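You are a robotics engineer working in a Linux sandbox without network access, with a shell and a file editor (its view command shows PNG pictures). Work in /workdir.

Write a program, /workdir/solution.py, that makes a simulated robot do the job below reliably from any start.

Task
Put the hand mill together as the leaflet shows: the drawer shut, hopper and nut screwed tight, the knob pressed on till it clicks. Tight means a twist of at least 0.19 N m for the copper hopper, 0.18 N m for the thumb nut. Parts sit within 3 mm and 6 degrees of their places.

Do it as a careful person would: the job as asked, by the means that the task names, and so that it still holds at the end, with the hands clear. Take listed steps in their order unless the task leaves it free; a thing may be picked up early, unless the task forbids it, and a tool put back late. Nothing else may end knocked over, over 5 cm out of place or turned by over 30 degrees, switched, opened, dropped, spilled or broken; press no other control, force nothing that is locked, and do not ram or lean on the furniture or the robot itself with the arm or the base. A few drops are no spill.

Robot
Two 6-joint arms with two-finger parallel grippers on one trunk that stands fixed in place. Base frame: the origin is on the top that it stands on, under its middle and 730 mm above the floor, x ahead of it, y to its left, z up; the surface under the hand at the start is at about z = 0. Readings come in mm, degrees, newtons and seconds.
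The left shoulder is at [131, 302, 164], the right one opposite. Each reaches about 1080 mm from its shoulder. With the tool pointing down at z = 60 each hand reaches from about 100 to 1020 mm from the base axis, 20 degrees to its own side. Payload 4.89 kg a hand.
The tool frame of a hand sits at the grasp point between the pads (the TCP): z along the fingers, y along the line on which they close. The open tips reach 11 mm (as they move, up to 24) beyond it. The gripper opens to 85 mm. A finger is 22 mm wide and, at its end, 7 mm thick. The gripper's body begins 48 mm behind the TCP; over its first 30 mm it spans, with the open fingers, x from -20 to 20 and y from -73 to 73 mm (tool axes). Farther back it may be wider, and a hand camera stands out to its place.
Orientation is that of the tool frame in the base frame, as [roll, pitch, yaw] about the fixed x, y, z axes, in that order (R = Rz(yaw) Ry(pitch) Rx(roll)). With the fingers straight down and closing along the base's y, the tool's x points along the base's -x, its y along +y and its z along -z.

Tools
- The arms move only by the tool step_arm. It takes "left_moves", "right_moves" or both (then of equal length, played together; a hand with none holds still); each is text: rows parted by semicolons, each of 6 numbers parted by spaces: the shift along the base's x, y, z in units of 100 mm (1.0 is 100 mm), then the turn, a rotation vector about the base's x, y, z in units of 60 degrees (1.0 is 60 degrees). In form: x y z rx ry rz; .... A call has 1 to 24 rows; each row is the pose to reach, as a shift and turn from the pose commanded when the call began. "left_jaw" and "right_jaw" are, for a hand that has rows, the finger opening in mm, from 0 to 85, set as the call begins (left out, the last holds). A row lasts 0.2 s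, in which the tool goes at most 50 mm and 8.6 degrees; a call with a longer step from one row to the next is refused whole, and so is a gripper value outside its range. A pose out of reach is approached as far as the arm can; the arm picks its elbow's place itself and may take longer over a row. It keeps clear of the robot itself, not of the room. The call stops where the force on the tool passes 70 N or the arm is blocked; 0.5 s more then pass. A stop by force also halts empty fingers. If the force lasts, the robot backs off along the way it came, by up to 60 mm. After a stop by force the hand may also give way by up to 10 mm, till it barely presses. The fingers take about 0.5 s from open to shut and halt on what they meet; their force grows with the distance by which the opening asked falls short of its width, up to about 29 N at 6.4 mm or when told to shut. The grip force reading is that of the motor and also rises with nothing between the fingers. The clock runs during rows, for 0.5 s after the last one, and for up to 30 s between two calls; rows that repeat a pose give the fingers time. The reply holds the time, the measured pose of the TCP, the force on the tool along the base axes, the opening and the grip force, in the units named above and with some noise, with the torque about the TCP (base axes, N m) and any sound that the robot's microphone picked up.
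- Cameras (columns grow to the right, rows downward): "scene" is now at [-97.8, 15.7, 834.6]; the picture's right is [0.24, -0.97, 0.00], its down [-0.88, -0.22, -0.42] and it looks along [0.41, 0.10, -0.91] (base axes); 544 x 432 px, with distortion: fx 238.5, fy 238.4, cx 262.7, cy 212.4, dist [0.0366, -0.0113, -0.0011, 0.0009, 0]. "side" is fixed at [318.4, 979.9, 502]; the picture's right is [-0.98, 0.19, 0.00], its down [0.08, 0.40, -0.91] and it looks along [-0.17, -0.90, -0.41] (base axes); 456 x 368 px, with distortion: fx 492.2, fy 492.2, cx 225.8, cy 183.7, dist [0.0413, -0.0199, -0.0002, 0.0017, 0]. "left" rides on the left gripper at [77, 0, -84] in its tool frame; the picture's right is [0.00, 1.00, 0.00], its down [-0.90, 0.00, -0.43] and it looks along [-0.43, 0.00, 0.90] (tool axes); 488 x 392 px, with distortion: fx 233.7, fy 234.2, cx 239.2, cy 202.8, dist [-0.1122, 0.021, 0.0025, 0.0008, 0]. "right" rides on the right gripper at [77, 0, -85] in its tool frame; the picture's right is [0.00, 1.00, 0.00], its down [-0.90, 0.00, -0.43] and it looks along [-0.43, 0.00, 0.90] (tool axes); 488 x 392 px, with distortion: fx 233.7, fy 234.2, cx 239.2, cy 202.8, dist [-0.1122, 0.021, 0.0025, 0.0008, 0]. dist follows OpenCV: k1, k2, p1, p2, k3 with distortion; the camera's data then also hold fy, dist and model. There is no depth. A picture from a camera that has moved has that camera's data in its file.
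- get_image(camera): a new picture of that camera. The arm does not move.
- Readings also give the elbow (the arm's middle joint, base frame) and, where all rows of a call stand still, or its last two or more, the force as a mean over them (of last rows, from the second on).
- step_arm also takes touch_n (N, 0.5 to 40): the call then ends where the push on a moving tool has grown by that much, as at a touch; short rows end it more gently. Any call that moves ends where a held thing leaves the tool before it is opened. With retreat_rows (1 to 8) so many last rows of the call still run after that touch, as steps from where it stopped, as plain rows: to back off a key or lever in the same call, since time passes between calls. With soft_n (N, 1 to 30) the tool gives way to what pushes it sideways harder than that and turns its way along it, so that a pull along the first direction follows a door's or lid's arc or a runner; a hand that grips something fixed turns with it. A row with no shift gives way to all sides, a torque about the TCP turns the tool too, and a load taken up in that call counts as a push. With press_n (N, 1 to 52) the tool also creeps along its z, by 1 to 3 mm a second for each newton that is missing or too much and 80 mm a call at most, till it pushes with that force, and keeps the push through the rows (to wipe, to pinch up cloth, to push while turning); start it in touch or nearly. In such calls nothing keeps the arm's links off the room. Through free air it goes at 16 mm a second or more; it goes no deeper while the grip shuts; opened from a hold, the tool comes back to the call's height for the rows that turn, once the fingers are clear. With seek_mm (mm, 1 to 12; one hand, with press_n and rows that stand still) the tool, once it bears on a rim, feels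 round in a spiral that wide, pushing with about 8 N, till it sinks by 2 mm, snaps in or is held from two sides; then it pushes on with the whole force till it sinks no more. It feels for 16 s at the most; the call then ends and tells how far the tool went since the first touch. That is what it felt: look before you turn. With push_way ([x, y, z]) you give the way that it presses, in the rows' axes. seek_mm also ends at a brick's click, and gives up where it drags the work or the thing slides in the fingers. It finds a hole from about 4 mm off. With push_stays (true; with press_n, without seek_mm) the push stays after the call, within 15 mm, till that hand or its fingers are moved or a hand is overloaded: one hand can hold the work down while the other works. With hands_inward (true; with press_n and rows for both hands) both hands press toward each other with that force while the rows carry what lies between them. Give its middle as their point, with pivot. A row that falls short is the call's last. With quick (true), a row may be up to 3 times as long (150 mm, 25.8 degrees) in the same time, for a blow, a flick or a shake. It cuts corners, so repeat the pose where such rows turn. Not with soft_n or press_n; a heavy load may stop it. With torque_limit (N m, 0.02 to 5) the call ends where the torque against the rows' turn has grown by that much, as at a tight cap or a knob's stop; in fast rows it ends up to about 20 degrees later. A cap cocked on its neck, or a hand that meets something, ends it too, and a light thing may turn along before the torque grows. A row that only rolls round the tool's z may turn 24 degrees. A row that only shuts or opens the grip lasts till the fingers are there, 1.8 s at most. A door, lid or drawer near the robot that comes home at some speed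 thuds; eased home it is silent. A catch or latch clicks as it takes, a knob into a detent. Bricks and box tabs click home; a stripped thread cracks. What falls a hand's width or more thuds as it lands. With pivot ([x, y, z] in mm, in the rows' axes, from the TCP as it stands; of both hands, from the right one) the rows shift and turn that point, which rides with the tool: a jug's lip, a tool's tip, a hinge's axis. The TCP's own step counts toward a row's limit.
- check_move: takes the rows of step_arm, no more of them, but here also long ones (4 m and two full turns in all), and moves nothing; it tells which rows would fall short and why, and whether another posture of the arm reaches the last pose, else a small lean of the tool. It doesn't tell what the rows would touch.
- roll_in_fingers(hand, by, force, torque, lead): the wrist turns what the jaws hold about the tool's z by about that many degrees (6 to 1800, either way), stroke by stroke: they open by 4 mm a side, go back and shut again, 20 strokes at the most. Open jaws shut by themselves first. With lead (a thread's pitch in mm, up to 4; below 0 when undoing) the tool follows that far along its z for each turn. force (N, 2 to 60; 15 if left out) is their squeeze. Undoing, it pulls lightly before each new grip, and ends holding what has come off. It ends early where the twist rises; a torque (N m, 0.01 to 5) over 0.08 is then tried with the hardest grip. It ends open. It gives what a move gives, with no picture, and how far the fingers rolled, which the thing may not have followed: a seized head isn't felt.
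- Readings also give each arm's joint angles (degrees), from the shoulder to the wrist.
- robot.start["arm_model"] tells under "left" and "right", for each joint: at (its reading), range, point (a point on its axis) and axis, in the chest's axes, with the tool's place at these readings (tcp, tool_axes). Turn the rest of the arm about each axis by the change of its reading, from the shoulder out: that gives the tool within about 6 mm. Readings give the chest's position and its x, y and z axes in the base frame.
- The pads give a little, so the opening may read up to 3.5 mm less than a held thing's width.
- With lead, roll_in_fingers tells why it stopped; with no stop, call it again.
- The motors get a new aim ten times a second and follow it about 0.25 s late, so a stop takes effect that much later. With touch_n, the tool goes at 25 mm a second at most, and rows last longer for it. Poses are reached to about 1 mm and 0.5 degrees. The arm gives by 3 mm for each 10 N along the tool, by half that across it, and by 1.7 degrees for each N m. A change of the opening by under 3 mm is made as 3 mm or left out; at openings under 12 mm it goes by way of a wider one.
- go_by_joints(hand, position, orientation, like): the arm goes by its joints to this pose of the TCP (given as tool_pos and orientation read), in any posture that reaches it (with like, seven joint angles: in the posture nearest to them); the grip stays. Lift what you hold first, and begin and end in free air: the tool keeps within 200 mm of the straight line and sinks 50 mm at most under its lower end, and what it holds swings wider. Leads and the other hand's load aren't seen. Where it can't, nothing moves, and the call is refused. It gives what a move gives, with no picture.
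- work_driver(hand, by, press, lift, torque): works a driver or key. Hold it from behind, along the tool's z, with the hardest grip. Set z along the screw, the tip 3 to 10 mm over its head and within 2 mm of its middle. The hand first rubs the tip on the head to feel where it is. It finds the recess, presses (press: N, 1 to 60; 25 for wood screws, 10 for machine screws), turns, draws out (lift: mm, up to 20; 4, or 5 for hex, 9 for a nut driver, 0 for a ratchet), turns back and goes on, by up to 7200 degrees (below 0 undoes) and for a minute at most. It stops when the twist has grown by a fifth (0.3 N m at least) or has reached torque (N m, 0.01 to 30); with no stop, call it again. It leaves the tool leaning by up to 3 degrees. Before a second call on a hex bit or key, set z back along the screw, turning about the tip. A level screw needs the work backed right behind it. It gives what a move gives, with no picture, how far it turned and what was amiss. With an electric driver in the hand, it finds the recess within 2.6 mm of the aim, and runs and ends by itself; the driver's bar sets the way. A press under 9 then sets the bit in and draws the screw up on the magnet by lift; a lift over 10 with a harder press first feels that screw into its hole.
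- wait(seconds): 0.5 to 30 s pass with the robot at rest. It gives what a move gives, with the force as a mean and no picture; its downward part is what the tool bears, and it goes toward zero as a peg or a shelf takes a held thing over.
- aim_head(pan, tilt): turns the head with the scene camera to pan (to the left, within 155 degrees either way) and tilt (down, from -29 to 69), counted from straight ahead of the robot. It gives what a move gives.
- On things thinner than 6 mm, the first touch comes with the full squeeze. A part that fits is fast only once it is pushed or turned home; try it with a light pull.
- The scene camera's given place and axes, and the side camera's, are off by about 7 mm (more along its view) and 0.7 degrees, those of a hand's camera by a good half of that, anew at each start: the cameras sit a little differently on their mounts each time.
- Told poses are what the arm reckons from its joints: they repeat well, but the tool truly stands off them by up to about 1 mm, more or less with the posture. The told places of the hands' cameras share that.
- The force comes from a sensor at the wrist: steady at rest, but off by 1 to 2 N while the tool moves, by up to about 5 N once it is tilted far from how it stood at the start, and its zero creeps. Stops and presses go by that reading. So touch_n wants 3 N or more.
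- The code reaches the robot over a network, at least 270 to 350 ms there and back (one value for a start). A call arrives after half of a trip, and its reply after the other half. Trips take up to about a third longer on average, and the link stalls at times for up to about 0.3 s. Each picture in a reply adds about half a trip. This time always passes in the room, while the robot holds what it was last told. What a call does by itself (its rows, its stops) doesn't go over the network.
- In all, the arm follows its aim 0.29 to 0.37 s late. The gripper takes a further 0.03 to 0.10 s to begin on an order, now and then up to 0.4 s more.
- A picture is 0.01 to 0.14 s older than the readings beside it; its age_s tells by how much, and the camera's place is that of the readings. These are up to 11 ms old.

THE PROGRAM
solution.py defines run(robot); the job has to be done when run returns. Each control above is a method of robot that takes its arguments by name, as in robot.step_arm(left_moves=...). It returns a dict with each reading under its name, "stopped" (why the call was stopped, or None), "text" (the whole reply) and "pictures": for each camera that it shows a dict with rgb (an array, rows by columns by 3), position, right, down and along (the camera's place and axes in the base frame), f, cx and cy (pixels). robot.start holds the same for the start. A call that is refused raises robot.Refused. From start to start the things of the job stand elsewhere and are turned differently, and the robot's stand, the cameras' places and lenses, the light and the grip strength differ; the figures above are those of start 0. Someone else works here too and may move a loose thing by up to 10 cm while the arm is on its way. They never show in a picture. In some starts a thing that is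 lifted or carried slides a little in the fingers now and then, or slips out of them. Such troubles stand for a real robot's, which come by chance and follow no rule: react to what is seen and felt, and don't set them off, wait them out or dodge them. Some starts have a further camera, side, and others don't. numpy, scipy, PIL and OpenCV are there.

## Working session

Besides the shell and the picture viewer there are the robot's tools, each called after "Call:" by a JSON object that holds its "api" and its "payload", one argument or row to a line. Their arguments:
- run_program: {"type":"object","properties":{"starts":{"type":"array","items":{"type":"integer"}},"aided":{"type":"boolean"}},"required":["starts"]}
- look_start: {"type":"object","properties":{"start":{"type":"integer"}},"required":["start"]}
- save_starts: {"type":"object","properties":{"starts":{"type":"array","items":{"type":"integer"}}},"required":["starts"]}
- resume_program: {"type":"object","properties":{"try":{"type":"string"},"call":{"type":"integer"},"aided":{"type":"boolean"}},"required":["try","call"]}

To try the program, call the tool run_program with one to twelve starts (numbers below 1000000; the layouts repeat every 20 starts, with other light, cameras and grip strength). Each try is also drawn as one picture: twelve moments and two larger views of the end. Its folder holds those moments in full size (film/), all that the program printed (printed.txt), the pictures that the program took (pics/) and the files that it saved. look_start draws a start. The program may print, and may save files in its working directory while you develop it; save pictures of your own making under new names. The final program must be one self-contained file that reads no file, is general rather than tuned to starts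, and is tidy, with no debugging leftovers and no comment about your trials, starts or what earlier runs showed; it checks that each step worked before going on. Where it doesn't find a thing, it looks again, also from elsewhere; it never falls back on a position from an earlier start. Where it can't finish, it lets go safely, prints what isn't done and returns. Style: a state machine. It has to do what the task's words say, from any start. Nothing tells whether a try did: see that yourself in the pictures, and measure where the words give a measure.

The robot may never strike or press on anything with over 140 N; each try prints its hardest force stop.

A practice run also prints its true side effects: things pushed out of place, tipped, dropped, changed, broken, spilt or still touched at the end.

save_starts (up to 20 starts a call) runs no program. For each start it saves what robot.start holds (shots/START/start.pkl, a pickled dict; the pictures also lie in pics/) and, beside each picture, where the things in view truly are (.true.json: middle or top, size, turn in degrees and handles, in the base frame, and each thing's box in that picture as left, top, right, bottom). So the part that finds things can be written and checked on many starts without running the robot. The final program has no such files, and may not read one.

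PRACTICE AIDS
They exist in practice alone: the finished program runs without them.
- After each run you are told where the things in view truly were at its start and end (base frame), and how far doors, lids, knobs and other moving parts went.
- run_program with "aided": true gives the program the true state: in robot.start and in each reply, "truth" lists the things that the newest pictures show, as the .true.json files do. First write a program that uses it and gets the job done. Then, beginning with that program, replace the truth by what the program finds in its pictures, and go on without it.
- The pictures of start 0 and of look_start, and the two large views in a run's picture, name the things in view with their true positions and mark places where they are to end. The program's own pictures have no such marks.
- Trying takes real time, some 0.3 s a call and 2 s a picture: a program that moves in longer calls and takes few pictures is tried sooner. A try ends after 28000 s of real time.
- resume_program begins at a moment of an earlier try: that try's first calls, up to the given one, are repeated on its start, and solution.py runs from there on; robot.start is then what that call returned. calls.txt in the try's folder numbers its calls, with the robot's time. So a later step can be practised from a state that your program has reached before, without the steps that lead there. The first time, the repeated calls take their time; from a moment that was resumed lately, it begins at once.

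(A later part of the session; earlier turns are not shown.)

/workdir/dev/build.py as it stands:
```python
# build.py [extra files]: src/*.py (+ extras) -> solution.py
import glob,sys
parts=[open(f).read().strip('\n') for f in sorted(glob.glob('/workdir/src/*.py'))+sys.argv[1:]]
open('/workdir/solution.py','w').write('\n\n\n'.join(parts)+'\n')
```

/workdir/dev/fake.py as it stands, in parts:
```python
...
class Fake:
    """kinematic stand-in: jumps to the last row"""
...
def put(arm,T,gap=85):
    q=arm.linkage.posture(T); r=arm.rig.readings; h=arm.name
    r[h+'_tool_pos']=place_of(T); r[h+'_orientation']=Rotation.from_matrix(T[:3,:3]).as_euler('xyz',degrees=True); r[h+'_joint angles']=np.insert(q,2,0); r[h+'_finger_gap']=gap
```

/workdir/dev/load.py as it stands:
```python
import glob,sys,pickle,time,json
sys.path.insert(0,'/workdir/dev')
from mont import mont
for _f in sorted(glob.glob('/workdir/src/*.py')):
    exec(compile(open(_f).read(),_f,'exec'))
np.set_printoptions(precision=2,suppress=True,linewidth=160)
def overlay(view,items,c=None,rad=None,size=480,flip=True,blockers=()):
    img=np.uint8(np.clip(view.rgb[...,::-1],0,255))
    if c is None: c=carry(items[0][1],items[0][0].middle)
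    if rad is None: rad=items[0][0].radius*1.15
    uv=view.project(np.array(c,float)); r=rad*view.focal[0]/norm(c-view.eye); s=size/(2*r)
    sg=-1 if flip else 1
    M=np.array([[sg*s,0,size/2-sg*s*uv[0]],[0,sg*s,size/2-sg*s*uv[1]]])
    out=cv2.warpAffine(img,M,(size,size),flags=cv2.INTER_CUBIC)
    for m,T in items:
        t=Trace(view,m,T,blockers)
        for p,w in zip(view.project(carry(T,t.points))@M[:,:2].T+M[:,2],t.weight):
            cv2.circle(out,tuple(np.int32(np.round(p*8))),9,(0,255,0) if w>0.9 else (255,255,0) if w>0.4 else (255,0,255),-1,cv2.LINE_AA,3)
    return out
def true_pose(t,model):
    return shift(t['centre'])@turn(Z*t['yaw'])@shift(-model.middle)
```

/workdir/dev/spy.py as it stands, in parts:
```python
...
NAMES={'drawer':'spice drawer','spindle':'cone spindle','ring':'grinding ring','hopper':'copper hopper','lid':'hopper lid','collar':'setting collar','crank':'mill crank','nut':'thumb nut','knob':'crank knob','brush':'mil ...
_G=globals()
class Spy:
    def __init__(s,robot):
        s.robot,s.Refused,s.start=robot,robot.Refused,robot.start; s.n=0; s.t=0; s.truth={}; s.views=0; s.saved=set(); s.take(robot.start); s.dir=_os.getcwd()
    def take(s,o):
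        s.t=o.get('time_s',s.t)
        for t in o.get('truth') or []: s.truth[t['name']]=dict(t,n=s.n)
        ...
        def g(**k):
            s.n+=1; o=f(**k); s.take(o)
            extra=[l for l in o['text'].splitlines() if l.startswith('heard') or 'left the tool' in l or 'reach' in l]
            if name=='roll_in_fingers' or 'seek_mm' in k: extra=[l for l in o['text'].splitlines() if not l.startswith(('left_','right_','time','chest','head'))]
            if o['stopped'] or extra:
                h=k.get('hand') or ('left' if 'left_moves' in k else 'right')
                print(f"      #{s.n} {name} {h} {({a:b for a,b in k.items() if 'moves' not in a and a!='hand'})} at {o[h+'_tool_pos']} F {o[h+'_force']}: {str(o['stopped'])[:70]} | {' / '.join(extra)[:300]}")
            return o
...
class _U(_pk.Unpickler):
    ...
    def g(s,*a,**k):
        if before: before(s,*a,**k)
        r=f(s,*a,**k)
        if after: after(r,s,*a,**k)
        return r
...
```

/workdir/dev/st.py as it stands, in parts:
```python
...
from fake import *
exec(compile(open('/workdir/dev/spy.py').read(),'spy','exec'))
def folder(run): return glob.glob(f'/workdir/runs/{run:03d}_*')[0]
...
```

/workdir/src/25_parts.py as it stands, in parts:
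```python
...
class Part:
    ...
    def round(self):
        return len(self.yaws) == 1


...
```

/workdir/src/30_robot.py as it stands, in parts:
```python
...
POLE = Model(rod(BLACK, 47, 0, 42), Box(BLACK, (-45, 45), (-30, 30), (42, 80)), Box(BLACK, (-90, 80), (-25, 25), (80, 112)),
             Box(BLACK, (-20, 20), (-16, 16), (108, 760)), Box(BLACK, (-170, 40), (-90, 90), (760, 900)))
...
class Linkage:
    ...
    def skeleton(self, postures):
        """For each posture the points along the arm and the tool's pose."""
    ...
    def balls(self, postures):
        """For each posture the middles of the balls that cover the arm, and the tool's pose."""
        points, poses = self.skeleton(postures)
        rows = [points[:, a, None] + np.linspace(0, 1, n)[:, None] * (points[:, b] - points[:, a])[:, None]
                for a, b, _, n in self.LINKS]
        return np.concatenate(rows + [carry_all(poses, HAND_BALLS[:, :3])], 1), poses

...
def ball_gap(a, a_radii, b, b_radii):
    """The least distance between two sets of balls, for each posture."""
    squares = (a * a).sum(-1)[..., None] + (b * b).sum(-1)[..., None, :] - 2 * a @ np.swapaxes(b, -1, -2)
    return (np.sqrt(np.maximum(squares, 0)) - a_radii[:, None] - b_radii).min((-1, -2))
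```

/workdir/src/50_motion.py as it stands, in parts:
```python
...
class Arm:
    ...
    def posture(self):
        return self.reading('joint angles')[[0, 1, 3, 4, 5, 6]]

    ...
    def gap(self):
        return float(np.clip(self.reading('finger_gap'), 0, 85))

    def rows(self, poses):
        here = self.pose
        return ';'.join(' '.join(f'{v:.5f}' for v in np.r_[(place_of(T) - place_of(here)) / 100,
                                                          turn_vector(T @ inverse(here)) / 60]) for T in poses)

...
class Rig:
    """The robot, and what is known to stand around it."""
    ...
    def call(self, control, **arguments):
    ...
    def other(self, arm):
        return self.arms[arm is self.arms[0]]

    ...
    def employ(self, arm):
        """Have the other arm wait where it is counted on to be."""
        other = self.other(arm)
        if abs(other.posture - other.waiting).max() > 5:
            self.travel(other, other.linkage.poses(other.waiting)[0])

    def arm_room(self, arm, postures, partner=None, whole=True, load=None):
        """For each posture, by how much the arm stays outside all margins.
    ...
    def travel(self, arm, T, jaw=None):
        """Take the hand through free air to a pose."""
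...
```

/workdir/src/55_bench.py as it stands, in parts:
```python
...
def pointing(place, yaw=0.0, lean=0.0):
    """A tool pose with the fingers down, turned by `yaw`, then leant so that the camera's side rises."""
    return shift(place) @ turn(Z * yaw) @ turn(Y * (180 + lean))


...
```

View /workdir/runs/035_start9/film.png

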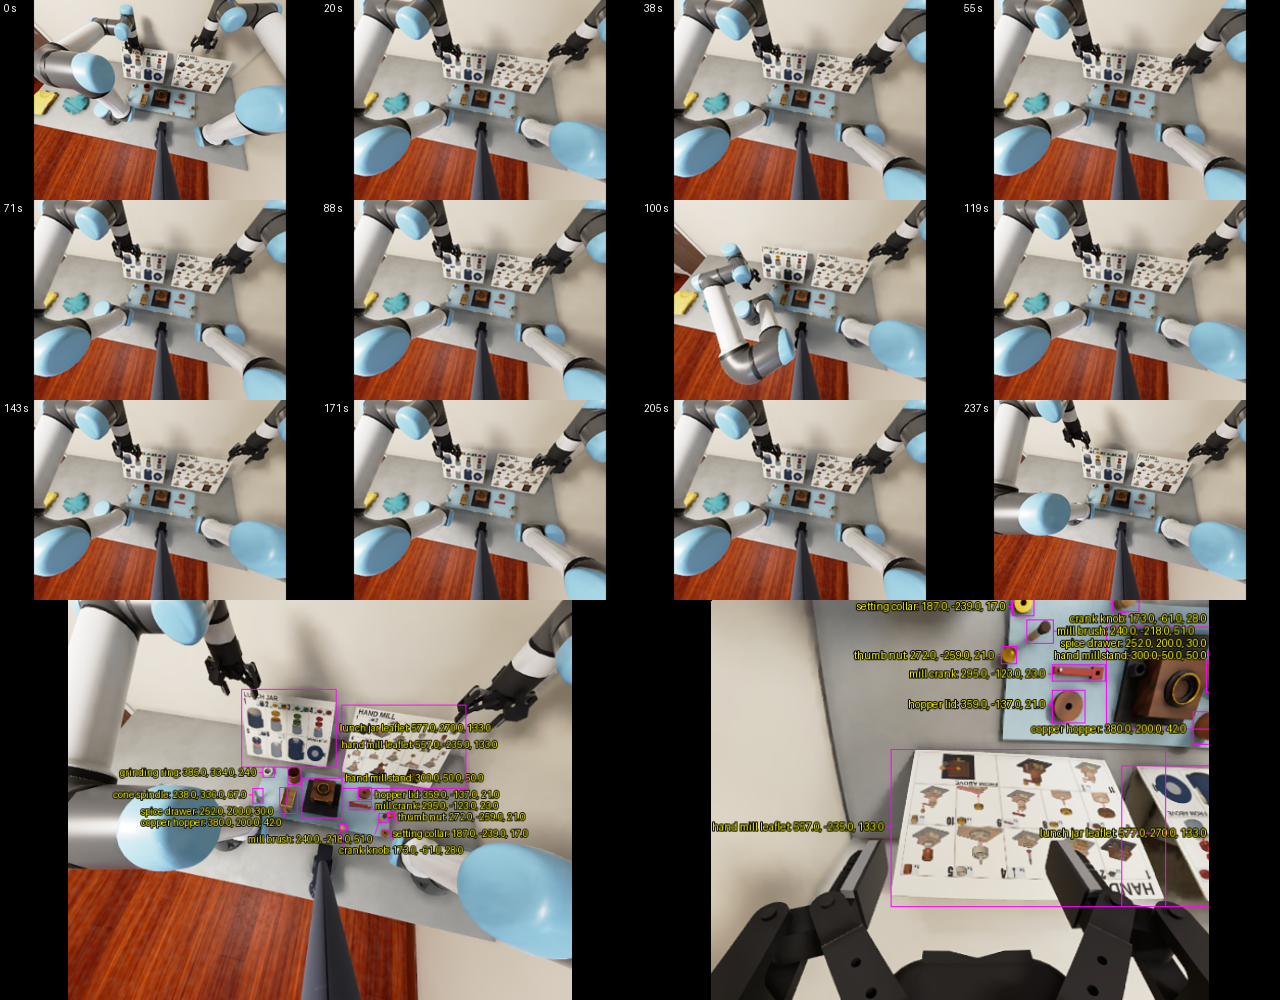

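```bash
cd /workdir; grep -l "check_move" runs/*/solution.py; grep -l "feat.pkl" dev/*.py; for f in $(grep -l "feat.pkl" dev/*.py); do echo "## $f"; cat $f; done | head -80; for f in $(grep -l "check_move" runs/*/solution.py | tail -1); do ls $(dirname $f); tail -40 $f; done
```

```text
runs/013_start9/solution.py
runs/014_start9/solution.py
runs/015_start9/solution.py
runs/016_start9/solution.py
runs/028_start9/solution.py
runs/029_start9/solution.py
dev/t20.py
dev/t21.py
## dev/t20.py
from t16 import *
C={**pickle.load(open('c1.pkl','rb')),**pickle.load(open('c2.pkl','rb'))}
def depths(eye,rays,things):
    d=np.full(len(rays),np.inf)
    for model,T in things:
        middle = carry(T, model.middle) - eye
        near = np.flatnonzero(middle @ middle - (rays @ middle) ** 2 < model.radius ** 2)
        if len(near): d[near]=np.minimum(d[near],model.cast(carry(inverse(T), eye), rays[near] @ T[:3, :3])[0])
    return d
def plain(view,things):
    g=np.stack(np.meshgrid(np.arange(1,view.width,3.),np.arange(1,view.height,3.)),-1); rays=view.rays(g.reshape(-1,2))
    z=np.maximum(view.eye[2]+np.minimum(depths(view.eye,rays,things+view.screens),2000)*rays[:,2],0).reshape(g.shape[:2])
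    hi,lo=ndimage.maximum_filter(z,3),ndimage.minimum_filter(z,3)
    return cv2.resize(np.float32((hi<26)&(hi-lo<2)),None,fx=3,fy=3,interpolation=cv2.INTER_NEAREST)[:view.height,:view.width]
def feats(view,model,T,blockers):
    tr=Trace(view,model,T,blockers)
    if len(tr.points)<6: return None
    px,n,off,mer=tr.matches(T,2); al=n[:,::-1]*(1,-1); q=(px+n*off[:,None])[:,None]
    im=view.blurred(2)
    a=sample(im,q+n[:,None]*.7)-sample(im,q-n[:,None]*.7); b=sample(im,q+al[:,None]*.7)-sample(im,q-al[:,None]*.7)
    sa,sb=steepness(a)[:,0],steepness(b)[:,0]
    return np.column_stack([tr.weight,off,mer,sa,sb,sample(plain(view,blockers+[(BOARD,store[s]['board'])]),q)[:,0]])
F={}
for s,rows in C.items():
    rig,views,truth,known,ground=setup(s); F[s]=[]
    for n,T,ok in rows:
        if n!='spindle': continue
        m=PARTS[n].model; kn=known+[(PARTS[k].model,P) for k,P,o in rows if o and k!=n]
        vs=best_views(views,carry(T,m.middle),m.radius,kn,4)
        F[s].append((n,ok,[f for f in (feats(v,m,T,kn) for v in vs) if f is not None],T))
pickle.dump(F,open('feat.pkl','wb'))
## dev/t21.py
import pickle,numpy as np
F=pickle.load(open('feat.pkl','rb'))
def sc(fs,h,k,sig,mode):
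    r=[]
    for f in fs:
        w,off,mer,sa,sb,pl=f.T; w=w*(mode[0]+(1-mode[0])*pl)
        st=0.05*mer/(1-mer)
        m=mer if h is None else st**2/(st**2+h*h)
        c=(sa**2/(sa**2+sb**2+1e-9))**k
        r.append(((w*(mode[1]+(1-mode[1])*pl)*m*c*np.exp(-.5*(off/sig)**2)).sum(),w.sum()))
    r=np.array(r).reshape(-1,2)
    return r[:,0].sum()/(r[:,1].sum()+5)
for h,k,sig,mode in [(.02,k,1.2,m) for k in (3,6) for m in ((1,1),(1,.5),(1,0),(.3,1),(.3,.5),(.1,1))]:
    t=[sc(fs,h,k,sig,mode) for s in F for n,ok,fs,T in F[s] if n=='spindle' and ok]
    f=[max([sc(fs,h,k,sig,mode) for n,ok,fs,T in F[s] if not ok]) for s in F]
    print(h,k,sig,mode,' '.join('%2.0f/%2.0f'%(100*a,100*b) for a,b in zip(t,f)),'min ratio %.2f'%min(np.array(t)/f))
calls.txt
film
film.png
pics
printed.txt
shots.pkl
solution.py
    print('pick',tname,arm.name,yaw,lean,r[1])
    rig.travel(arm,r[0].clear,jaw=r[1]); arm.line(T@shift(0,0,-8)); arm.settle(T); arm.stay(4,jaw=0); a.say(arm,'grip')
    rig.things.pop(part.name); H=inverse(arm.pose)@P; arm.line(shift(0,0,70)@arm.pose); arm.load=(m,H)
    return H,yaw,lean
def side_look(a,arm,target,dist=200,off=-15,tilts=(-64,-55,-45),yaws=None):
    for d in (dist,dist+30,dist+60):
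      for tilt in tilts:
        for dy in yaws or (0,-15,15,-30,30,-45,45,-60,60):
            T=looking(target,90*arm.side+dy,tilt,d,off); q=arm.linkage.posture(T)
            if q is not None and a.rig.arm_room(arm,q)[0]>15 and q[2]<150:
                a.rig.travel(arm,T); return True
    print('no side look')


ARM_MODEL={'left': {'at': [-3.56, 0.38, 0.0, 101.51, 101.91, 90.01, -3.58], 'range': [[-170.0, 170.0], [-95.0, 112.0], [0.0, 0.0], [2.0, 164.0], [-66.0, 273.0], [-170.0, 170.0], [-175.0, 175.0]], 'point': [[60.0, 420.0, 0.0], [68.6, 282.3, 0.0], [68.6, 282.3, 0.0], [63.3, 413.2, 425.0], [446.1, 437.0, 344.2], [454.0, 310.2, 344.2], [553.8, 316.5, 244.3]], 'axis': [[0.0, 0.0, -1.0], [-0.062, 0.9981, 0.0], [0.0, 0.0, 0.0], [-0.062, 0.9981, 0.0], [0.062, -0.9981, 0.0], [0.9981, 0.062, 0.0003], [-0.0003, -0.0003, 1.0]], 'slides': [False, False, False, False, False, False, False], 'tcp': [553.9, 316.5, 102.2], 'tool_axes': [[-1.0, 0.0004, -0.0003], [0.0004, 1.0, 0.0003], [0.0003, 0.0003, -1.0]]}, 'right': {'at': [14.23, 4.77, 0.0, 82.02, 86.8, 89.99, 14.26], 'range': [[-170.0, 170.0], [-95.0, 112.0], [0.0, 0.0], [2.0, 164.0], [-66.0, 273.0], [-170.0, 170.0], [-175.0, 175.0]], 'point': [[60.0, -420.0, 0.0], [26.1, -286.2, 0.0], [26.1, -286.2, 0.0], [92.6, -404.5, 423.6], [471.9, -308.3, 445.5], [440.7, -185.2, 445.5], [537.6, -160.6, 345.5]], 'axis': [[0.0, 0.0, 1.0], [-0.2459, 0.9693, 0.0], [0.0, 0.0, 0.0], [-0.2459, 0.9693, 0.0], [0.2459, -0.9693, 0.0], [-0.9693, -0.2459, -0.0002], [0.0001, 0.0001, -1.0]], 'slides': [False, False, False, False, False, False, False], 'tcp': [537.7, -160.6, 203.5], 'tool_axes': [[-1.0, 0.0004, -0.0001], [0.0004, 1.0, 0.0001], [0.0001, 0.0001, -1.0]]}}
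TRUTH0=[{'name': 'hand mill stand', 'centre': [300.0, 50.0, 50.0], 'size': [160.0, 170.0, 76.0], 'yaw': -90.0, 'tilt': 0, 'foot_top_z': [12.0, 88.0], 'box': [-15, -7, 98, 37]}, {'name': 'spice drawer', 'centre': [252.0, 200.0, 30.0], 'size': [62.0, 116.0, 35.0], 'yaw': -90.0, 'tilt': 0, 'foot_top_z': [12.0, 47.0]}, {'name': 'cone spindle', 'centre': [238.0, 336.0, 67.0], 'size': [32.0, 32.0, 110.0], 'yaw': -23.0, 'tilt': 0, 'foot_top_z': [12.0, 122.0]}, {'name': 'grinding ring', 'centre': [385.0, 334.0, 24.0], 'size': [45.0, 45.0, 24.0], 'yaw': 123.0, 'tilt': 0, 'foot_top_z': [12.0, 36.0], 'box': [237, -7, 276, 40]}, {'name': 'hopper lid', 'centre': [359.0, -137.0, 21.0], 'size': [58.0, 58.0, 18.0], 'yaw': -24.0, 'tilt': 0, 'foot_top_z': [12.0, 30.0]}, {'name': 'setting collar', 'centre': [187.0, -239.0, 17.0], 'size': [32.0, 32.0, 10.0], 'yaw': -16.0, 'tilt': 0, 'foot_top_z': [12.0, 22.0]}, {'name': 'mill crank', 'centre': [295.0, -123.0, 23.0], 'size': [98.0, 22.0, 21.0], 'yaw': -90.0, 'tilt': 0, 'foot_top_z': [12.0, 33.0]}, {'name': 'mill brush', 'centre': [240.0, -218.0, 51.0], 'size': [19.0, 19.0, 77.0], 'yaw': -90.0, 'tilt': 0, 'foot_top_z': [12.0, 89.0]}, {'name': 'copper hopper', 'centre': [380.0, 200.0, 42.0], 'size': [58.0, 58.0, 60.0], 'yaw': -90.0, 'tilt': 0, 'foot_top_z': [12.0, 72.0], 'box': [97, -13, 173, 48]}, {'name': 'thumb nut', 'centre': [272.0, -259.0, 21.0], 'size': [26.0, 26.0, 17.0], 'yaw': 142.0, 'tilt': 0, 'foot_top_z': [12.0, 29.0]}, {'name': 'crank knob', 'centre': [173.0, -61.0, 28.0], 'size': [28.0, 28.0, 32.0], 'yaw': -4.0, 'tilt': 0, 'foot_top_z': [12.0, 44.0]}, {'name': 'lunch jar leaflet', 'centre': [577.0, 270.0, 133.0], 'size': [420.0, 193.0, 265.0], 'yaw': -90.0, 'tilt': 0, 'foot_top_z': [0.0, 265.0], 'box': [-19, 109, 460, 345]}, {'name':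 'hand mill leaflet', 'centre': [557.0, -235.0, 133.0], 'size': [420.0, 193.0, 265.0], 'yaw': -92.0, 'tilt': 0, 'foot_top_z': [0.0, 265.0], 'box': [-22, 99, 39, 214]}, {'name': 'blue board', 'centre': [300.0, 50.0, 6.0], 'size': [620.0, 260.0, 12.0], 'yaw': -90.0, 'tilt': 0, 'foot_top_z': [0.0, 12.0], 'box': [-17, -14, 278, 77]}]


def run(robot):
    a=begin(robot); rig=a.rig; L,R=a.L,a.R
    a.shot(L,'side'); a.shot(R,'x'); a.tr('mill crank','cone spindle','hand mill stand','thumb nut')
    a.fill(skip=('mill crank','cone spindle'))
    N=R.pose; R.line(shift(0,0,60)@N); rig.travel(R,R.home)
    yaw=a.truth['mill crank']['yaw']; c=np.array((315.3,50.3,0))+OFF['left']
    def fork(yaw,lean,up=-1):
        d=heading(yaw); z=-d*np.sin(np.radians(lean))-Z*np.cos(np.radians(lean))
        return frame(c+d*58+Z*163,z,Z*up)@shift(0,0,8-fingertip(14))
    lean=60
    T=fork(yaw,lean); print(L.linkage.posture(T),a.pl.reachable(L,T))
    rig.travel(L,T@shift(0,0,-70),jaw=36); a.shot(L,'crank'); L.line(T@shift(0,0,-10)); L.settle(T); a.shot(L,'crank'); a.say(L,'fork'); a.tr('mill crank')
    L.stay(4,jaw=18); a.say(L,'fork'); a.shot(L,'crank'); a.tr('mill crank')
    N=tool((314.4,51.6,201.5))
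    rig.travel(R,shift(0,0,120)@N); print(R.line(shift(0,0,8)@N)); R.settle(N); a.say(R,'at nut')
    print('exact',[round(distance(gripper(18),L.pose,gripper(38),tool((314.4,51.6,201.5),y),60)) for y in range(-180,180,30)])
    for s in (-1,1):
        print(rig.call('check_move',right_moves=R.rows([tool((314.4,51.6,201.5),s*y) for y in range(15,180,15)]))['text'][:400])
    for k in range(3):
        rig.call('roll_in_fingers',hand='right',by=1200,lead=1,torque=0.24); txt=rig.reply['text']; a.say(R,'roll'); a.say(L,'L'); a.shot(L,'side'); a.shot(R,'nut'); a.tr('thumb nut','cone spindle','mill crank','hand mill stand')
        if 'twist' in txt: break
    a.save()
```

```bash
cd /workdir; python3 - <<'EOF'
s=open('dev/spy.py').read()
s=s.replace("_G=globals()\n","_G=globals()\n_print=print\ndef print(*a):\n    with open('log.txt','a') as f: _print(*a,file=f)\n    if str(a[0]).startswith(('Hitch','Not done','Traceback','END','The ')): _print(str(a[0])[-400:])\n")
open('dev/spy.py','w').write(s)
EOF
cat > dev/x1.py <<'EOF'
import pickle
def run(robot):
    rig=Rig(robot); rng=np.random.default_rng(1); out=[]
    for a in rig.arms: rig.travel(a,a.home)
    for arm in rig.arms:
      for jaw in (85,30):
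        rig.employ(arm); rig.travel(arm,pointing((380,-200*arm.side,300)),jaw); L=arm.linkage; n=0
        while n<130:
            T=pointing((rng.uniform(0,420),rng.uniform(-150,520)*-arm.side,rng.uniform(20,330)),rng.uniform(-180,180),rng.choice([0,0,rng.uniform(-60,60)]))
            q=L.posture(T)
            if q is None: continue
            qs=np.linspace(arm.posture,q,25)[1:]; b,P=L.balls(qs)
            room=rig.arm_room(arm,qs); 
            if not -30<room.min()<40 or room.argmin()<20 or (abs(qs[:,4]-90)>70).any(): continue
            try: t=rig.call('check_move',**{arm.name+'_moves':arm.rows(P)})['text']
            except Hitch as h: t=str(h)
            out.append((arm.name,jaw,qs,t,rig.other(arm).posture)); n+=1
    pickle.dump(out,open('cm.pkl','wb'))
EOF
python3 dev/build.py dev/x1.py
```

```text
(no output)
```

Call:
{"api": "run_program", "payload": {
  "starts": [9],
  "aided": true
}}

```text
start 9: the program ran to its end; ended at 194 s after 527 calls; force stops 0; side effects: none; picture: runs/036_start9/film.png
truly, at the start (base frame, mm): hand mill stand middle [300.0, 50.0, 50.0], turned -90.0 degrees; spice drawer middle [252.0, 200.0, 30.0], turned -90.0 degrees; cone spindle middle [238.0, 336.0, 67.0], turned -23.0 degrees; grinding ring middle [385.0, 334.0, 24.0], turned 123.0 degrees; hopper lid middle [359.0, -137.0, 21.0], turned -24.0 degrees; setting collar middle [187.0, -239.0, 17.0], turned -16.0 degrees; mill crank middle [295.0, -123.0, 23.0], turned -90.0 degrees; mill brush middle [240.0, -218.0, 51.0], turned -90.0 degrees; copper hopper middle [380.0, 200.0, 42.0], turned -90.0 degrees; thumb nut middle [272.0, -259.0, 21.0], turned 142.0 degrees; crank knob middle [173.0, -61.0, 28.0], turned -4.0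 degrees; lunch jar leaflet middle [577.0, 270.0, 133.0], turned -90.0 degrees; hand mill leaflet middle [557.0, -235.0, 133.0], turned -92.0 degrees; blue board middle [300.0, 50.0, 6.0], turned -90.0 degrees
truly, at the end (base frame, mm): hand mill stand middle [300.0, 50.0, 50.0], turned -90.0 degrees; spice drawer middle [252.0, 200.0, 30.0], turned -90.0 degrees; cone spindle middle [238.0, 336.0, 67.0], turned -23.0 degrees; grinding ring middle [385.0, 334.0, 24.0], turned 123.0 degrees; hopper lid middle [359.0, -137.0, 21.0], turned -24.0 degrees; setting collar middle [187.0, -239.0, 17.0], turned -16.0 degrees; mill crank middle [295.0, -123.0, 23.0], turned -90.0 degrees; mill brush middle [240.0, -218.0, 51.0], turned -90.0 degrees; copper hopper middle [380.0, 200.0, 42.0], turned -90.0 degrees; thumb nut middle [272.0, -259.0, 21.0], turned 142.0 degrees; crank knob middle [173.0, -61.0, 28.0], turned -4.0 degrees; hand mill leaflet middle [557.0, -235.0, 133.0], turned -92.0 degrees; lunch jar leaflet middle [577.0, 270.0, 133.0], turned -90.0 degrees; blue board middle [300.0, 50.0, 6.0], turned -90.0 degrees
```

```bash
cd /workdir/dev; python3 - <<'EOF'
from fake import *
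import re,collections
D=pickle.load(open('../runs/036_start9/cm.pkl','rb'))
print(collections.Counter(re.sub(r'[-\d.]+','N',t)[:260] for _,_,_,t,_ in D).most_common(8))
print([t for _,_,_,t,_ in D if 'body' in t][:2])
EOF
```

```text
[('every row is in reach', 446), ('left hand would fall short: row N, N (row N: joint N at its end (N is at the shoulder); short by N mm and N degrees; another posture of the arm reaches the last pose)', 9), ('right hand would fall short: row N (row N: joint N at its end (N is at the shoulder); short by N mm and N degrees; another posture of the arm reaches the last pose)', 6), ('right hand would fall short: row N, N, N (row N: joint N at its end (N is at the shoulder); short by N mm and N degrees; another posture of the arm reaches the last pose)', 6), ('left hand would fall short: row N, N, N (row N: joint N at its end (N is at the shoulder); short by N mm and N degrees; another posture of the arm reaches the last pose)', 4), ('left hand would fall short: row N (row N: joint N at its end (N is at the shoulder); short by N mm and N degrees; another posture of the arm reaches the last pose)', 4), ('left hand would fall short: row N, N, N, N (row N: joint N at its end (N is at the shoulder); short by N mm and N degrees; another posture of the arm reaches the last pose)', 4), ('right hand would fall short: row N, N, N, N (row N: joint N at its end (N is at the shoulder); short by N mm and N degrees; another posture of the arm reaches the last pose)', 4)]
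["left hand would fall short: row 24 (row 24: the arm would meet the robot's body; short by 12.0 mm and 318.0 degrees; another posture of the arm reaches the last pose)", "left hand would fall short: row 24 (row 24: the arm would meet the robot's body; short by 7.0 mm and 2.0 degrees; no clear posture reaches the last pose from here; it does with the tool turned by [9.0, 12.0, 3.0] degrees about the base axes)"]
```

```bash
cd /workdir/dev; python3 - <<'EOF'
from fake import *
import re,collections
D=pickle.load(open('../runs/036_start9/cm.pkl','rb'))
rig=Rig(Fake(9))
for a in rig.arms: put(a,a.home)
print(collections.Counter(re.sub(r'[-\d.]+','N',(re.search(r'\(row \d+: ([^;]*);',t) or [0,t])[1]) for _,_,_,t,_ in D))
def gaps(arm,q):
    L=arm.linkage; b=L.balls(q)[0]; g=lambda A,B: ball_gap(b[:,A],L.radii[A],b[:,B],L.radii[B])
    o=L.owner; pole=(POLE.gap(b[:,o>=2])-L.radii[o>=2]).min(1)
    return np.array([g(o==8,o==0),g(o==8,o==1),g(o==8,o==2),g(o==8,o==4),g((o>=5)&(o<8),o<=2),pole]).T
ok=[]
for n,jaw,qs,t,other in D:
    arm=rig.arms[n=='right']; G=gaps(arm,qs)
    m=re.search(r'\(row (\d+): ([^;]*); short by ([\d.]+) mm and ([\d.]+)',t)
    if m and 'joint' not in m[2]:
        k=int(m[1])-1; print(n,jaw,m[2][:28],k,m[3],m[4],qs[k].round(),G[k-1].round(),G[k].round()); ok.append(G[:k])
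    elif not m: ok.append(G)
ok=np.vstack(ok); print(np.sort(ok,0)[:12].round())
print(gaps(rig.arms[0],[-39.5,-54.9,135.1,80.1,90.1,35.2]))
EOF
```

```text
Counter({'every row is in reach': 446, 'joint N at its end (N is at the shoulder)': 45, "the arm would meet the robot's body": 22, 'the arm would meet the other arm': 7})
left 85 the arm would meet the robot 23 12.0 318.0 [  18.  -20.  145.   95.   82. -166.] [ 96.  74.  82. 129. 125. 143.] [ 90.  63.  71. 129. 115. 134.]
left 85 the arm would meet the robot 23 7.0 2.0 [  8. -51. 146.  90. 107. -71.] [ 51.  25.  37.  69. 107. 212.] [ 39.  14.  29.  70.  97. 211.]
left 85 the arm would meet the other 18 9.0 114.0 [  63.   18.  104.  108.   83. -118.] [385. 372. 361. 128. 285.  60.] [390. 380. 368. 128. 286.  49.]
left 85 the arm would meet the robot 20 11.0 6.0 [ -8. -57. 146.  89.  90. 126.] [108.  25.  33. 117. 102. 201.] [101.  17.  25. 117.  89. 198.]
left 85 the arm would meet the robot 22 4.0 1.0 [ 16. -23. 150.  92. 111. -25.] [ 29.  26.  41.  69.  87. 215.] [ 17.  16.  32.  66.  75. 216.]
left 85 the arm would meet the robot 23 10.0 319.0 [-20. -53. 151.  98.  90. 160.] [ 98.  41.  49. 119.  90. 168.] [ 90.  28.  36. 119.  79. 163.]
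left 85 the arm would meet the robot 21 5.0 2.0 [ 81.  23. 109. 109. 138. -54.] [351. 362. 363.   8. 277.  -7.] [353. 365. 365.   6. 278.  -5.]
left 85 the arm would meet the robot 23 6.0 1.0 [-13. -31. 160. 129.  90.  22.] [ 96.  36.  44. 119.  54. 188.] [ 88.  29.  37. 119.  41. 184.]
left 85 the arm would meet the other 21 20.0 4.0 [ 70.  31. 104. 110. 135. 115.] [374. 390. 377.  43. 286.  82.] [379. 396. 381.  38. 286.  70.]
left 85 the arm would meet the robot 20 4.0 1.0 [-30. -53. 146.  93.  90. -98.] [ 96.  32.  40. 116. 115. 131.] [ 86.  22.  30. 119. 103. 121.]
left 30 the arm would meet the robot 23 6.0 0.0 [-52. -35. 160. 125.  90. -69.] [ 73.  60.  68. 101.  55.  77.] [ 66.  52.  60. 102.  42.  72.]
left 30 the arm would meet the other 23 24.0 1.0 [ 78.  13. 104. 117.  90. 110.] [423. 405. 387. 119. 286.  -8.] [430. 412. 392. 119. 287. -13.]
left 30 the arm would meet the robot 22 6.0 3.0 [ -14.  -30.  156.  102.   84. -160.] [ 49.  22.  30. 126.  63. 186.] [ 43.   8.  16. 126.  51. 181.]
left 30 the arm would meet the other 19 9.0 122.0 [  67.   15.  110.  125.   90. -119.] [395. 391. 381. 119. 275.  61.] [401. 399. 388. 119. 275.  44.]
left 30 the arm would meet the robot 20 3.0 1.0 [ -42.  -54.  133.   79.   90. -116.] [127.  61.  69. 119. 174.  70.] [118.  53.  61. 119. 165.  55.]
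left 30 the arm would meet the robot 21 10.0 4.0 [-46. -55. 144.  85.  57. -89.] [141.  70.  78. 155. 124.  43.] [137.  64.  72. 157. 114.  27.]
left 30 the arm would meet the robot 22 6.0 4.0 [-44. -53. 123.  70.  90.  79.] [167.  95. 103. 119. 220.  53.] [162.  87.  95. 119. 214.  38.]
right 85 the arm would meet the other 22 27.0 1.0 [ 76.  15. 108. 124.  90.  93.] [404. 393. 381. 118. 278.   1.] [408. 398. 384. 118. 278. -13.]
right 85 the arm would meet the robot 23 9.0 2.0 [ -49.  -53.  134.   81.   90. -100.] [126.  55.  63. 117. 167.  27.] [118.  46.  54. 118. 158.  12.]
right 85 the arm would meet the robot 22 11.0 2.0 [ 12. -50. 154. 104.  90.  71.] [ 72.  29.  37. 118.  84. 170.] [ 65.  21.  29. 118.  73. 163.]
right 85 the arm would meet the robot 21 4.0 3.0 [ -17.  -11.  143.   80.   70. -151.] [ 99.  27.  35. 142. 114. 191.] [ 91.  21.  29. 143. 103. 191.]
right 85 the arm would meet the other 21 7.0 113.0 [  52.   29.   95.   83.   63. -140.] [384. 355. 331. 149. 296.  69.] [388. 362. 337. 150. 296.  59.]
right 85 the arm would meet the robot 19 15.0 6.0 [   2.  -54.  148.   95.   90. -104.] [ 87.  24.  32. 118. 102. 210.] [ 76.  14.  22. 118.  89. 210.]
right 85 the arm would meet the robot 23 4.0 2.0 [-67. -55. 139.  72.  89.   7.] [ 72.  23.  31. 120. 114. -18.] [ 63.  12.  20. 120. 104. -13.]
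right 30 the arm would meet the other 22 8.0 1.0 [ 72.  27. 101. 104. 101. -22.] [373. 373. 335.  89. 291.  38.] [376. 377. 339.  87. 291.  38.]
right 30 the arm would meet the robot 22 5.0 3.0 [-32. -56. 149.  94.  90. 108.] [ 93.  14.  22. 118.  92. 120.] [ 90.   6.  14. 118.  80. 111.]
right 30 the arm would meet the robot 22 7.0 2.0 [-38. -61. 150.  89.  90.  36.] [ 57.  16.  28. 118.  76.  95.] [ 49.   6.  18. 118.  63.  83.]
right 30 the arm would meet the robot 23 12.0 4.0 [ -21.  -48.  160.  112.   90. -123.] [ 55.  29.  37. 118.  51. 165.] [ 48.  27.  35. 118.  38. 160.]
right 30 the arm would meet the robot 21 6.0 209.0 [-38. -29. 119.  51. 102. 154.] [132.  82.  77.  95. 200. 116.] [127.  76.  70.  94. 194. 110.]
[[ 29.  14.  13.   8.  51. -18.]
 [ 39.  16.  15.  11.  52. -18.]
 [ 41.  18.  16.  12.  52. -18.]
 [ 49.  20.  18.  13.  54. -18.]
 [ 49.  21.  22.  14.  54. -18.]
 [ 51.  22.  22.  14.  54. -18.]
 [ 52.  22.  23.  16.  55. -16.]
 [ 54.  22.  25.  16.  61. -14.]
 [ 55.  23.  28.  17.  63. -13.]
 [ 56.  23.  28.  17.  64. -13.]
 [ 56.  23.  28.  17.  65. -13.]
 [ 57.  23.  30.  18.  65. -12.]]
[[104.27  55.22  66.23 118.42 150.29  69.2 ]]
```

```bash
cd /workdir/dev; python3 - <<'EOF'
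from fake import *
import re,collections
D=pickle.load(open('../runs/036_start9/cm.pkl','rb'))
rig=Rig(Fake(9))
for a in rig.arms: put(a,a.home)
def feat(arm,q,other):
    L=arm.linkage; b=L.balls(q)[0]; o=L.owner; O=rig.other(arm).linkage.balls(other)[0]
    r=[]
    for k in (2,3,4,5,8):
        r.append((np.hypot(b[:,o==k,0],b[:,o==k,1])-L.radii[o==k]).min(1))
    r.append(ball_gap(b,L.radii,O[:,o<=1],L.radii[o<=1])); r.append(ball_gap(b,L.radii,O[:,o>1],L.radii[o>1]))
    return np.array(r).T
ok=[];Q=[]
for n,jaw,qs,t,other in D:
    arm=rig.arms[n=='right']; G=feat(arm,qs,other)
    m=re.search(r'\(row (\d+): ([^;]*); short by ([\d.]+) mm and ([\d.]+)',t)
    if m and 'joint' not in m[2]:
        k=int(m[1])-1; print(n,jaw,m[2][18:28],m[3],qs[k].round(),G[k].round(),arm.linkage.skeleton(qs[k])[0][0,4].round()); ok.append(G[:k]); Q.append(qs[:k])
    elif not m: ok.append(G); Q.append(qs)
ok=np.vstack(ok); Q=np.vstack(Q); print(np.sort(ok,0)[:6].round())
for i in np.argsort(ok[:,0])[:25]: print(Q[i].round(),ok[i].round())
print(feat(rig.arms[0],[-39.5,-54.9,135.1,80.1,90.1,35.2],rig.arms[1].posture))
EOF
```

```text
left 85  the robot 12.0 [  18.  -20.  145.   95.   82. -166.] [237. 298. 369. 260. 203. 368. 376.] [-121.  334.  563.]
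left 85  the robot 7.0 [  8. -51. 146.  90. 107. -71.] [234. 378. 375. 255. 304. 449. 455.] [-284.  329.  434.]
left 85  the other 9.0 [  63.   18.  104.  108.   83. -118.] [189. 184. 193. 115. 132.  52.  60.] [ -4. 241. 568.]
left 85  the robot 11.0 [ -8. -57. 146.  89.  90. 126.] [218. 302. 358. 271. 294. 448. 445.] [-274.  233.  394.]
left 85  the robot 4.0 [ 16. -23. 150.  92. 111. -25.] [236. 305. 371. 256. 279. 442. 445.] [-140.  334.  554.]
left 85  the robot 10.0 [-20. -53. 151.  98.  90. 160.] [185. 218. 326. 304. 354. 437. 372.] [-212.  175.  420.]
left 85  the robot 5.0 [ 81.  23. 109. 109. 138. -54.] [190. 185.  78.  11.  83.  73.  45.] [-50. 236. 556.]
left 85  the robot 6.0 [-13. -31. 160. 129.  90.  22.] [205. 208. 346. 313. 323. 450. 387.] [-122.  235.  528.]
left 85  the other 20.0 [ 70.  31. 104. 110. 135. 115.] [114. 109. 151.  96. 176.  23.  30.] [  5. 166. 527.]
left 85  the robot 4.0 [-30. -53. 146.  93.  90. -98.] [145. 155. 286. 330. 389. 412. 317.] [-166.  131.  420.]
left 30  the robot 6.0 [-52. -35. 160. 125.  90. -69.] [ 94.  89. 199. 411. 473. 433. 299.] [ 19. 145. 514.]
left 30  the other 24.0 [ 78.  13. 104. 117.  90. 110.] [247. 242.  99.   9.  72.  18.  15.] [-54. 294. 577.]
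left 30  the robot 6.0 [ -14.  -30.  156.  102.   84. -160.] [203. 204. 345. 326. 309. 450. 385.] [-114.  235.  532.]
left 30  the other 9.0 [  67.   15.  110.  125.   90. -119.] [212. 207. 170.  67. 121.  35.  43.] [-23. 263. 574.]
left 30  the robot 3.0 [ -42.  -54.  133.   79.   90. -116.] [ 85.  80. 226. 349. 421. 370. 259.] [-105.   88.  414.]
left 30  the robot 10.0 [-46. -55. 144.  85.  57. -89.] [ 57.  52. 198. 364. 398. 348. 241.] [-80.  74. 410.]
left 30  the robot 6.0 [-44. -53. 123.  70.  90.  79.] [ 68.  63. 209. 344. 407. 362. 250.] [-87.  84. 419.]
right 85  the other 27.0 [ 76.  15. 108. 124.  90.  93.] [229. 224. 114.  12.  70.  12.  20.] [ -46. -278.  574.]
right 85  the robot 9.0 [ -49.  -53.  134.   81.   90. -100.] [ 42.  37. 182. 371. 435. 344. 234.] [-60. -72. 417.]
right 85  the robot 11.0 [ 12. -50. 154. 104.  90.  71.] [235. 400. 375. 248. 205. 386. 393.] [-287. -355.  439.]
right 85  the robot 4.0 [ -17.  -11.  143.   80.   70. -151.] [213. 208. 348. 423. 298. 449. 414.] [  21. -264.  581.]
right 85  the other 7.0 [  52.   29.   95.   83.   63. -140.] [138. 133. 257. 249. 143.  84.  92.] [  77. -174.  537.]
right 85  the robot 15.0 [   2.  -54.  148.   95.   90. -104.] [232. 357. 373. 260. 271. 443. 447.] [-288. -297.  415.]
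right 85  the robot 4.0 [-67. -55. 139.  72.  89.   7.] [ 18.  13.  76. 411. 415. 294. 210.] [ 53. -46. 408.]
right 30  the other 8.0 [ 72.  27. 101. 104. 101. -22.] [144. 139. 136.  87.  89.  34.  18.] [ -13. -196.  543.]
right 30  the robot 5.0 [-32. -56. 149.  94.  90. 108.] [134. 144. 275. 325. 376. 401. 304.] [-164. -116.  404.]
right 30  the robot 7.0 [-38. -61. 150.  89.  90.  36.] [108. 116. 248. 320. 347. 367. 277.] [-151.  -84.  370.]
right 30  the robot 12.0 [ -21.  -48.  160.  112.   90. -123.] [182. 201. 323. 304. 351. 439. 359.] [-186. -179.  448.]
right 30  the robot 6.0 [-38. -29. 119.  51. 102. 154.] [132. 127. 262. 472. 412. 451. 330.] [ -21. -183.  534.]
[[11.  6. 45.  2.  7. 20. 23.]
 [11.  6. 46.  7.  7. 26. 23.]
 [11.  6. 50.  8.  8. 27. 27.]
 [19. 14. 56. 11. 10. 28. 28.]
 [19. 14. 62. 12. 13. 33. 32.]
 [24. 19. 72. 14. 15. 37. 34.]]
[-64. -53. 138.  73.  89.   7.] [ 11.   6.  97. 410. 415. 308. 214.]
[-61. -52. 137.  74.  89.   7.] [ 11.   6. 118. 410. 415. 322. 221.]
[-60. -52. 124.  73.  90.  66.] [ 11.   6. 120. 393. 461. 324. 222.]
[-57. -50. 135.  75.  89.   8.] [ 19.  14. 138. 409. 414. 338. 228.]
[-57. -50. 124.  74.  90.  64.] [ 19.  14. 139. 394. 464. 339. 229.]
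[ -57.  -49.  145.   96.   90. -120.] [ 24.  19. 140. 415. 487. 346. 234.]
[-54. -49. 123.  74.  90.  61.] [ 30.  25. 158. 395. 466. 354. 237.]
[-54. -49. 134.  76.  89.   8.] [ 31.  26. 159. 408. 414. 355. 238.]
[ -54.  -48.  144.   96.   90. -115.] [ 33.  28. 157. 414. 484. 360. 242.]
[-57. -46. 122.  75.  90.  11.] [ 35.  30. 148. 415. 447. 363. 245.]
[-54. -47. 127.  80.  90. -29.] [ 37.  32. 161. 413. 463. 365. 245.]
[ -57.  -46.  134.   88.   90. -131.] [ 39.  34. 149. 433. 511. 368. 248.]
[ -54.  -46.  122.   76.   90. -117.] [ 41.  36. 160. 415. 486. 371. 249.]
[-51. -47. 123.  75.  90.  59.] [ 43.  38. 176. 396. 461. 369. 247.]
[-54. -45. 121.  76.  90.  11.] [ 44.  39. 165. 415. 447. 376. 252.]
[-61. -45. 127.  78.  53. -73.] [ 44.  39. 132. 442. 507. 366. 250.]
[ -51.  -46.  142.   96.   90. -109.] [ 45.  40. 175. 414. 481. 374. 251.]
[-53. -45. 122.  75.  79. -96.] [ 46.  41. 170. 414. 468. 378. 253.]
[-56. -44. 141.  97.  90.  59.] [ 46.  41. 156. 435. 506. 378. 255.]
[-50. -47. 133.  77.  89.   8.] [ 46.  41. 179. 408. 414. 372. 249.]
[-65. -46. 128.  78.  51. -78.] [ 46.  41. 111. 443. 514. 353. 246.]
[-63. -46. 119.  69.  90.   1.] [ 47.  42. 120. 432. 454. 361. 249.]
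[-52. -45. 120.  75.  90. -95.] [ 47.  42. 171. 411. 473. 379. 254.]
[ -54.  -44.  133.   88.   90. -125.] [ 47.  42. 165. 432. 507. 380. 255.]
[-59. -44. 118.  71.  90.   2.] [ 47.  42. 142. 432. 454. 374. 255.]
[[ 96.15  94.81 237.2  341.25 370.73 376.61 267.76]]
```

```bash
cd /workdir/dev; python3 - <<'EOF'
from fake import *
import re,collections
D=pickle.load(open('../runs/036_start9/cm.pkl','rb'))
i=0
for n,jaw,qs,t,other in D:
    m=re.search(r'\(row (\d+): ([^;]*); short by ([\d.]+) mm and ([\d.]+)',t)
    if m and ('joint' in m[2] or float(m[4])>50):
        k=int(m[1])-1; i+=1
        if i%3==0: print(n,m[2][:18],k,m[3],m[4],qs[0].round(),qs[k].round(),qs[-1].round())
EOF
```

```text
left joint 6 at its end 22 4.0 46.0 [ 16. -16. 112.  97.  91.   8.] [  55.   26.  118.  165.  110. -134.] [  57.   27.  118.  168.  110. -141.]
left joint 6 at its end 21 6.0 69.0 [ 17. -16. 111.  94.  90.   9.] [  67.    5.   97.  102.   90. -114.] [  72.    7.   96.  103.   90. -126.]
left joint 6 at its end 23 5.0 64.0 [ 17. -17. 112.  95.  91.   9.] [  68.    3.  117.  126.  100. -117.] [  68.    3.  117.  126.  100. -117.]
left joint 6 at its end 22 2.0 48.0 [ 16. -18. 112.  95.  90.   8.] [  50.  -20.  132.  112.   90. -136.] [  51.  -20.  133.  112.   90. -143.]
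left joint 6 at its end 23 5.0 66.0 [ 17. -16. 111.  95.  90.   9.] [  69.   12.  103.  115.   90. -118.] [  69.   12.  103.  115.   90. -118.]
left joint 6 at its end 22 6.0 62.0 [ 17. -16. 111.  95.  90.   8.] [  66.    7.  101.  110.   93. -120.] [  68.    8.  101.  111.   93. -126.]
left joint 6 at its end 22 3.0 42.0 [ 16. -15. 111.  96.  90.   7.] [  43.   27.  103.  130.   90. -143.] [  44.   29.  103.  132.   90. -149.]
left joint 6 at its end 21 4.0 49.0 [ 16. -17. 112.  96.  91.   8.] [  59.   -4.  117.  136.  109. -130.] [  63.   -2.  118.  140.  111. -143.]
right joint 6 at its end 18 5.0 56.0 [ 17. -16. 111.  95.  90.   7.] [  62.    8.  107.  115.   90. -128.] [  74.   15.  105.  120.   90. -166.]
right joint 6 at its end 20 4.0 54.0 [ 17. -16. 112.  96.  91.   8.] [  57.   19.  115.  144.   97. -127.] [  63.   24.  115.  151.   98. -147.]
right joint 6 at its end 21 2.0 38.0 [ 12. -17. 113.  96.  90.  20.] [-39. -17. 146. 129.  90. 146.] [-44. -17. 149. 133.  90. 157.]
right joint 6 at its end 20 4.0 59.0 [ 16. -17. 112.  94.  90.   8.] [  52.  -15.  123.   89.   80. -131.] [  57.  -15.  125.   89.   78. -152.]
right joint 6 at its end 21 4.0 56.0 [ 16. -17. 112.  95.  90.   8.] [  60.   -8.  120.  113.   90. -128.] [  65.   -7.  121.  114.   90. -141.]
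right joint 6 at its end 21 3.0 58.0 [ 16. -18. 112.  95.  90.   8.] [  56.  -22.  129.  107.   90. -125.] [  60.  -23.  131.  108.   90. -138.]
right joint 6 at its end 23 2.0 20.0 [ 15. -18. 112.  96.  91.   7.] [  30.  -27.  134.  143.  105. -160.] [  30.  -27.  134.  143.  105. -160.]
right joint 6 at its end 21 4.0 49.0 [ 16. -16. 111.  96.  90.   7.] [  45.   17.  110.  127.   90. -136.] [  48.   20.  110.  130.   90. -150.]
right joint 6 at its end 21 5.0 62.0 [ 17. -16. 111.  95.  90.   8.] [  64.    1.  105.  106.   90. -121.] [  68.    3.  104.  107.   90. -134.]
```

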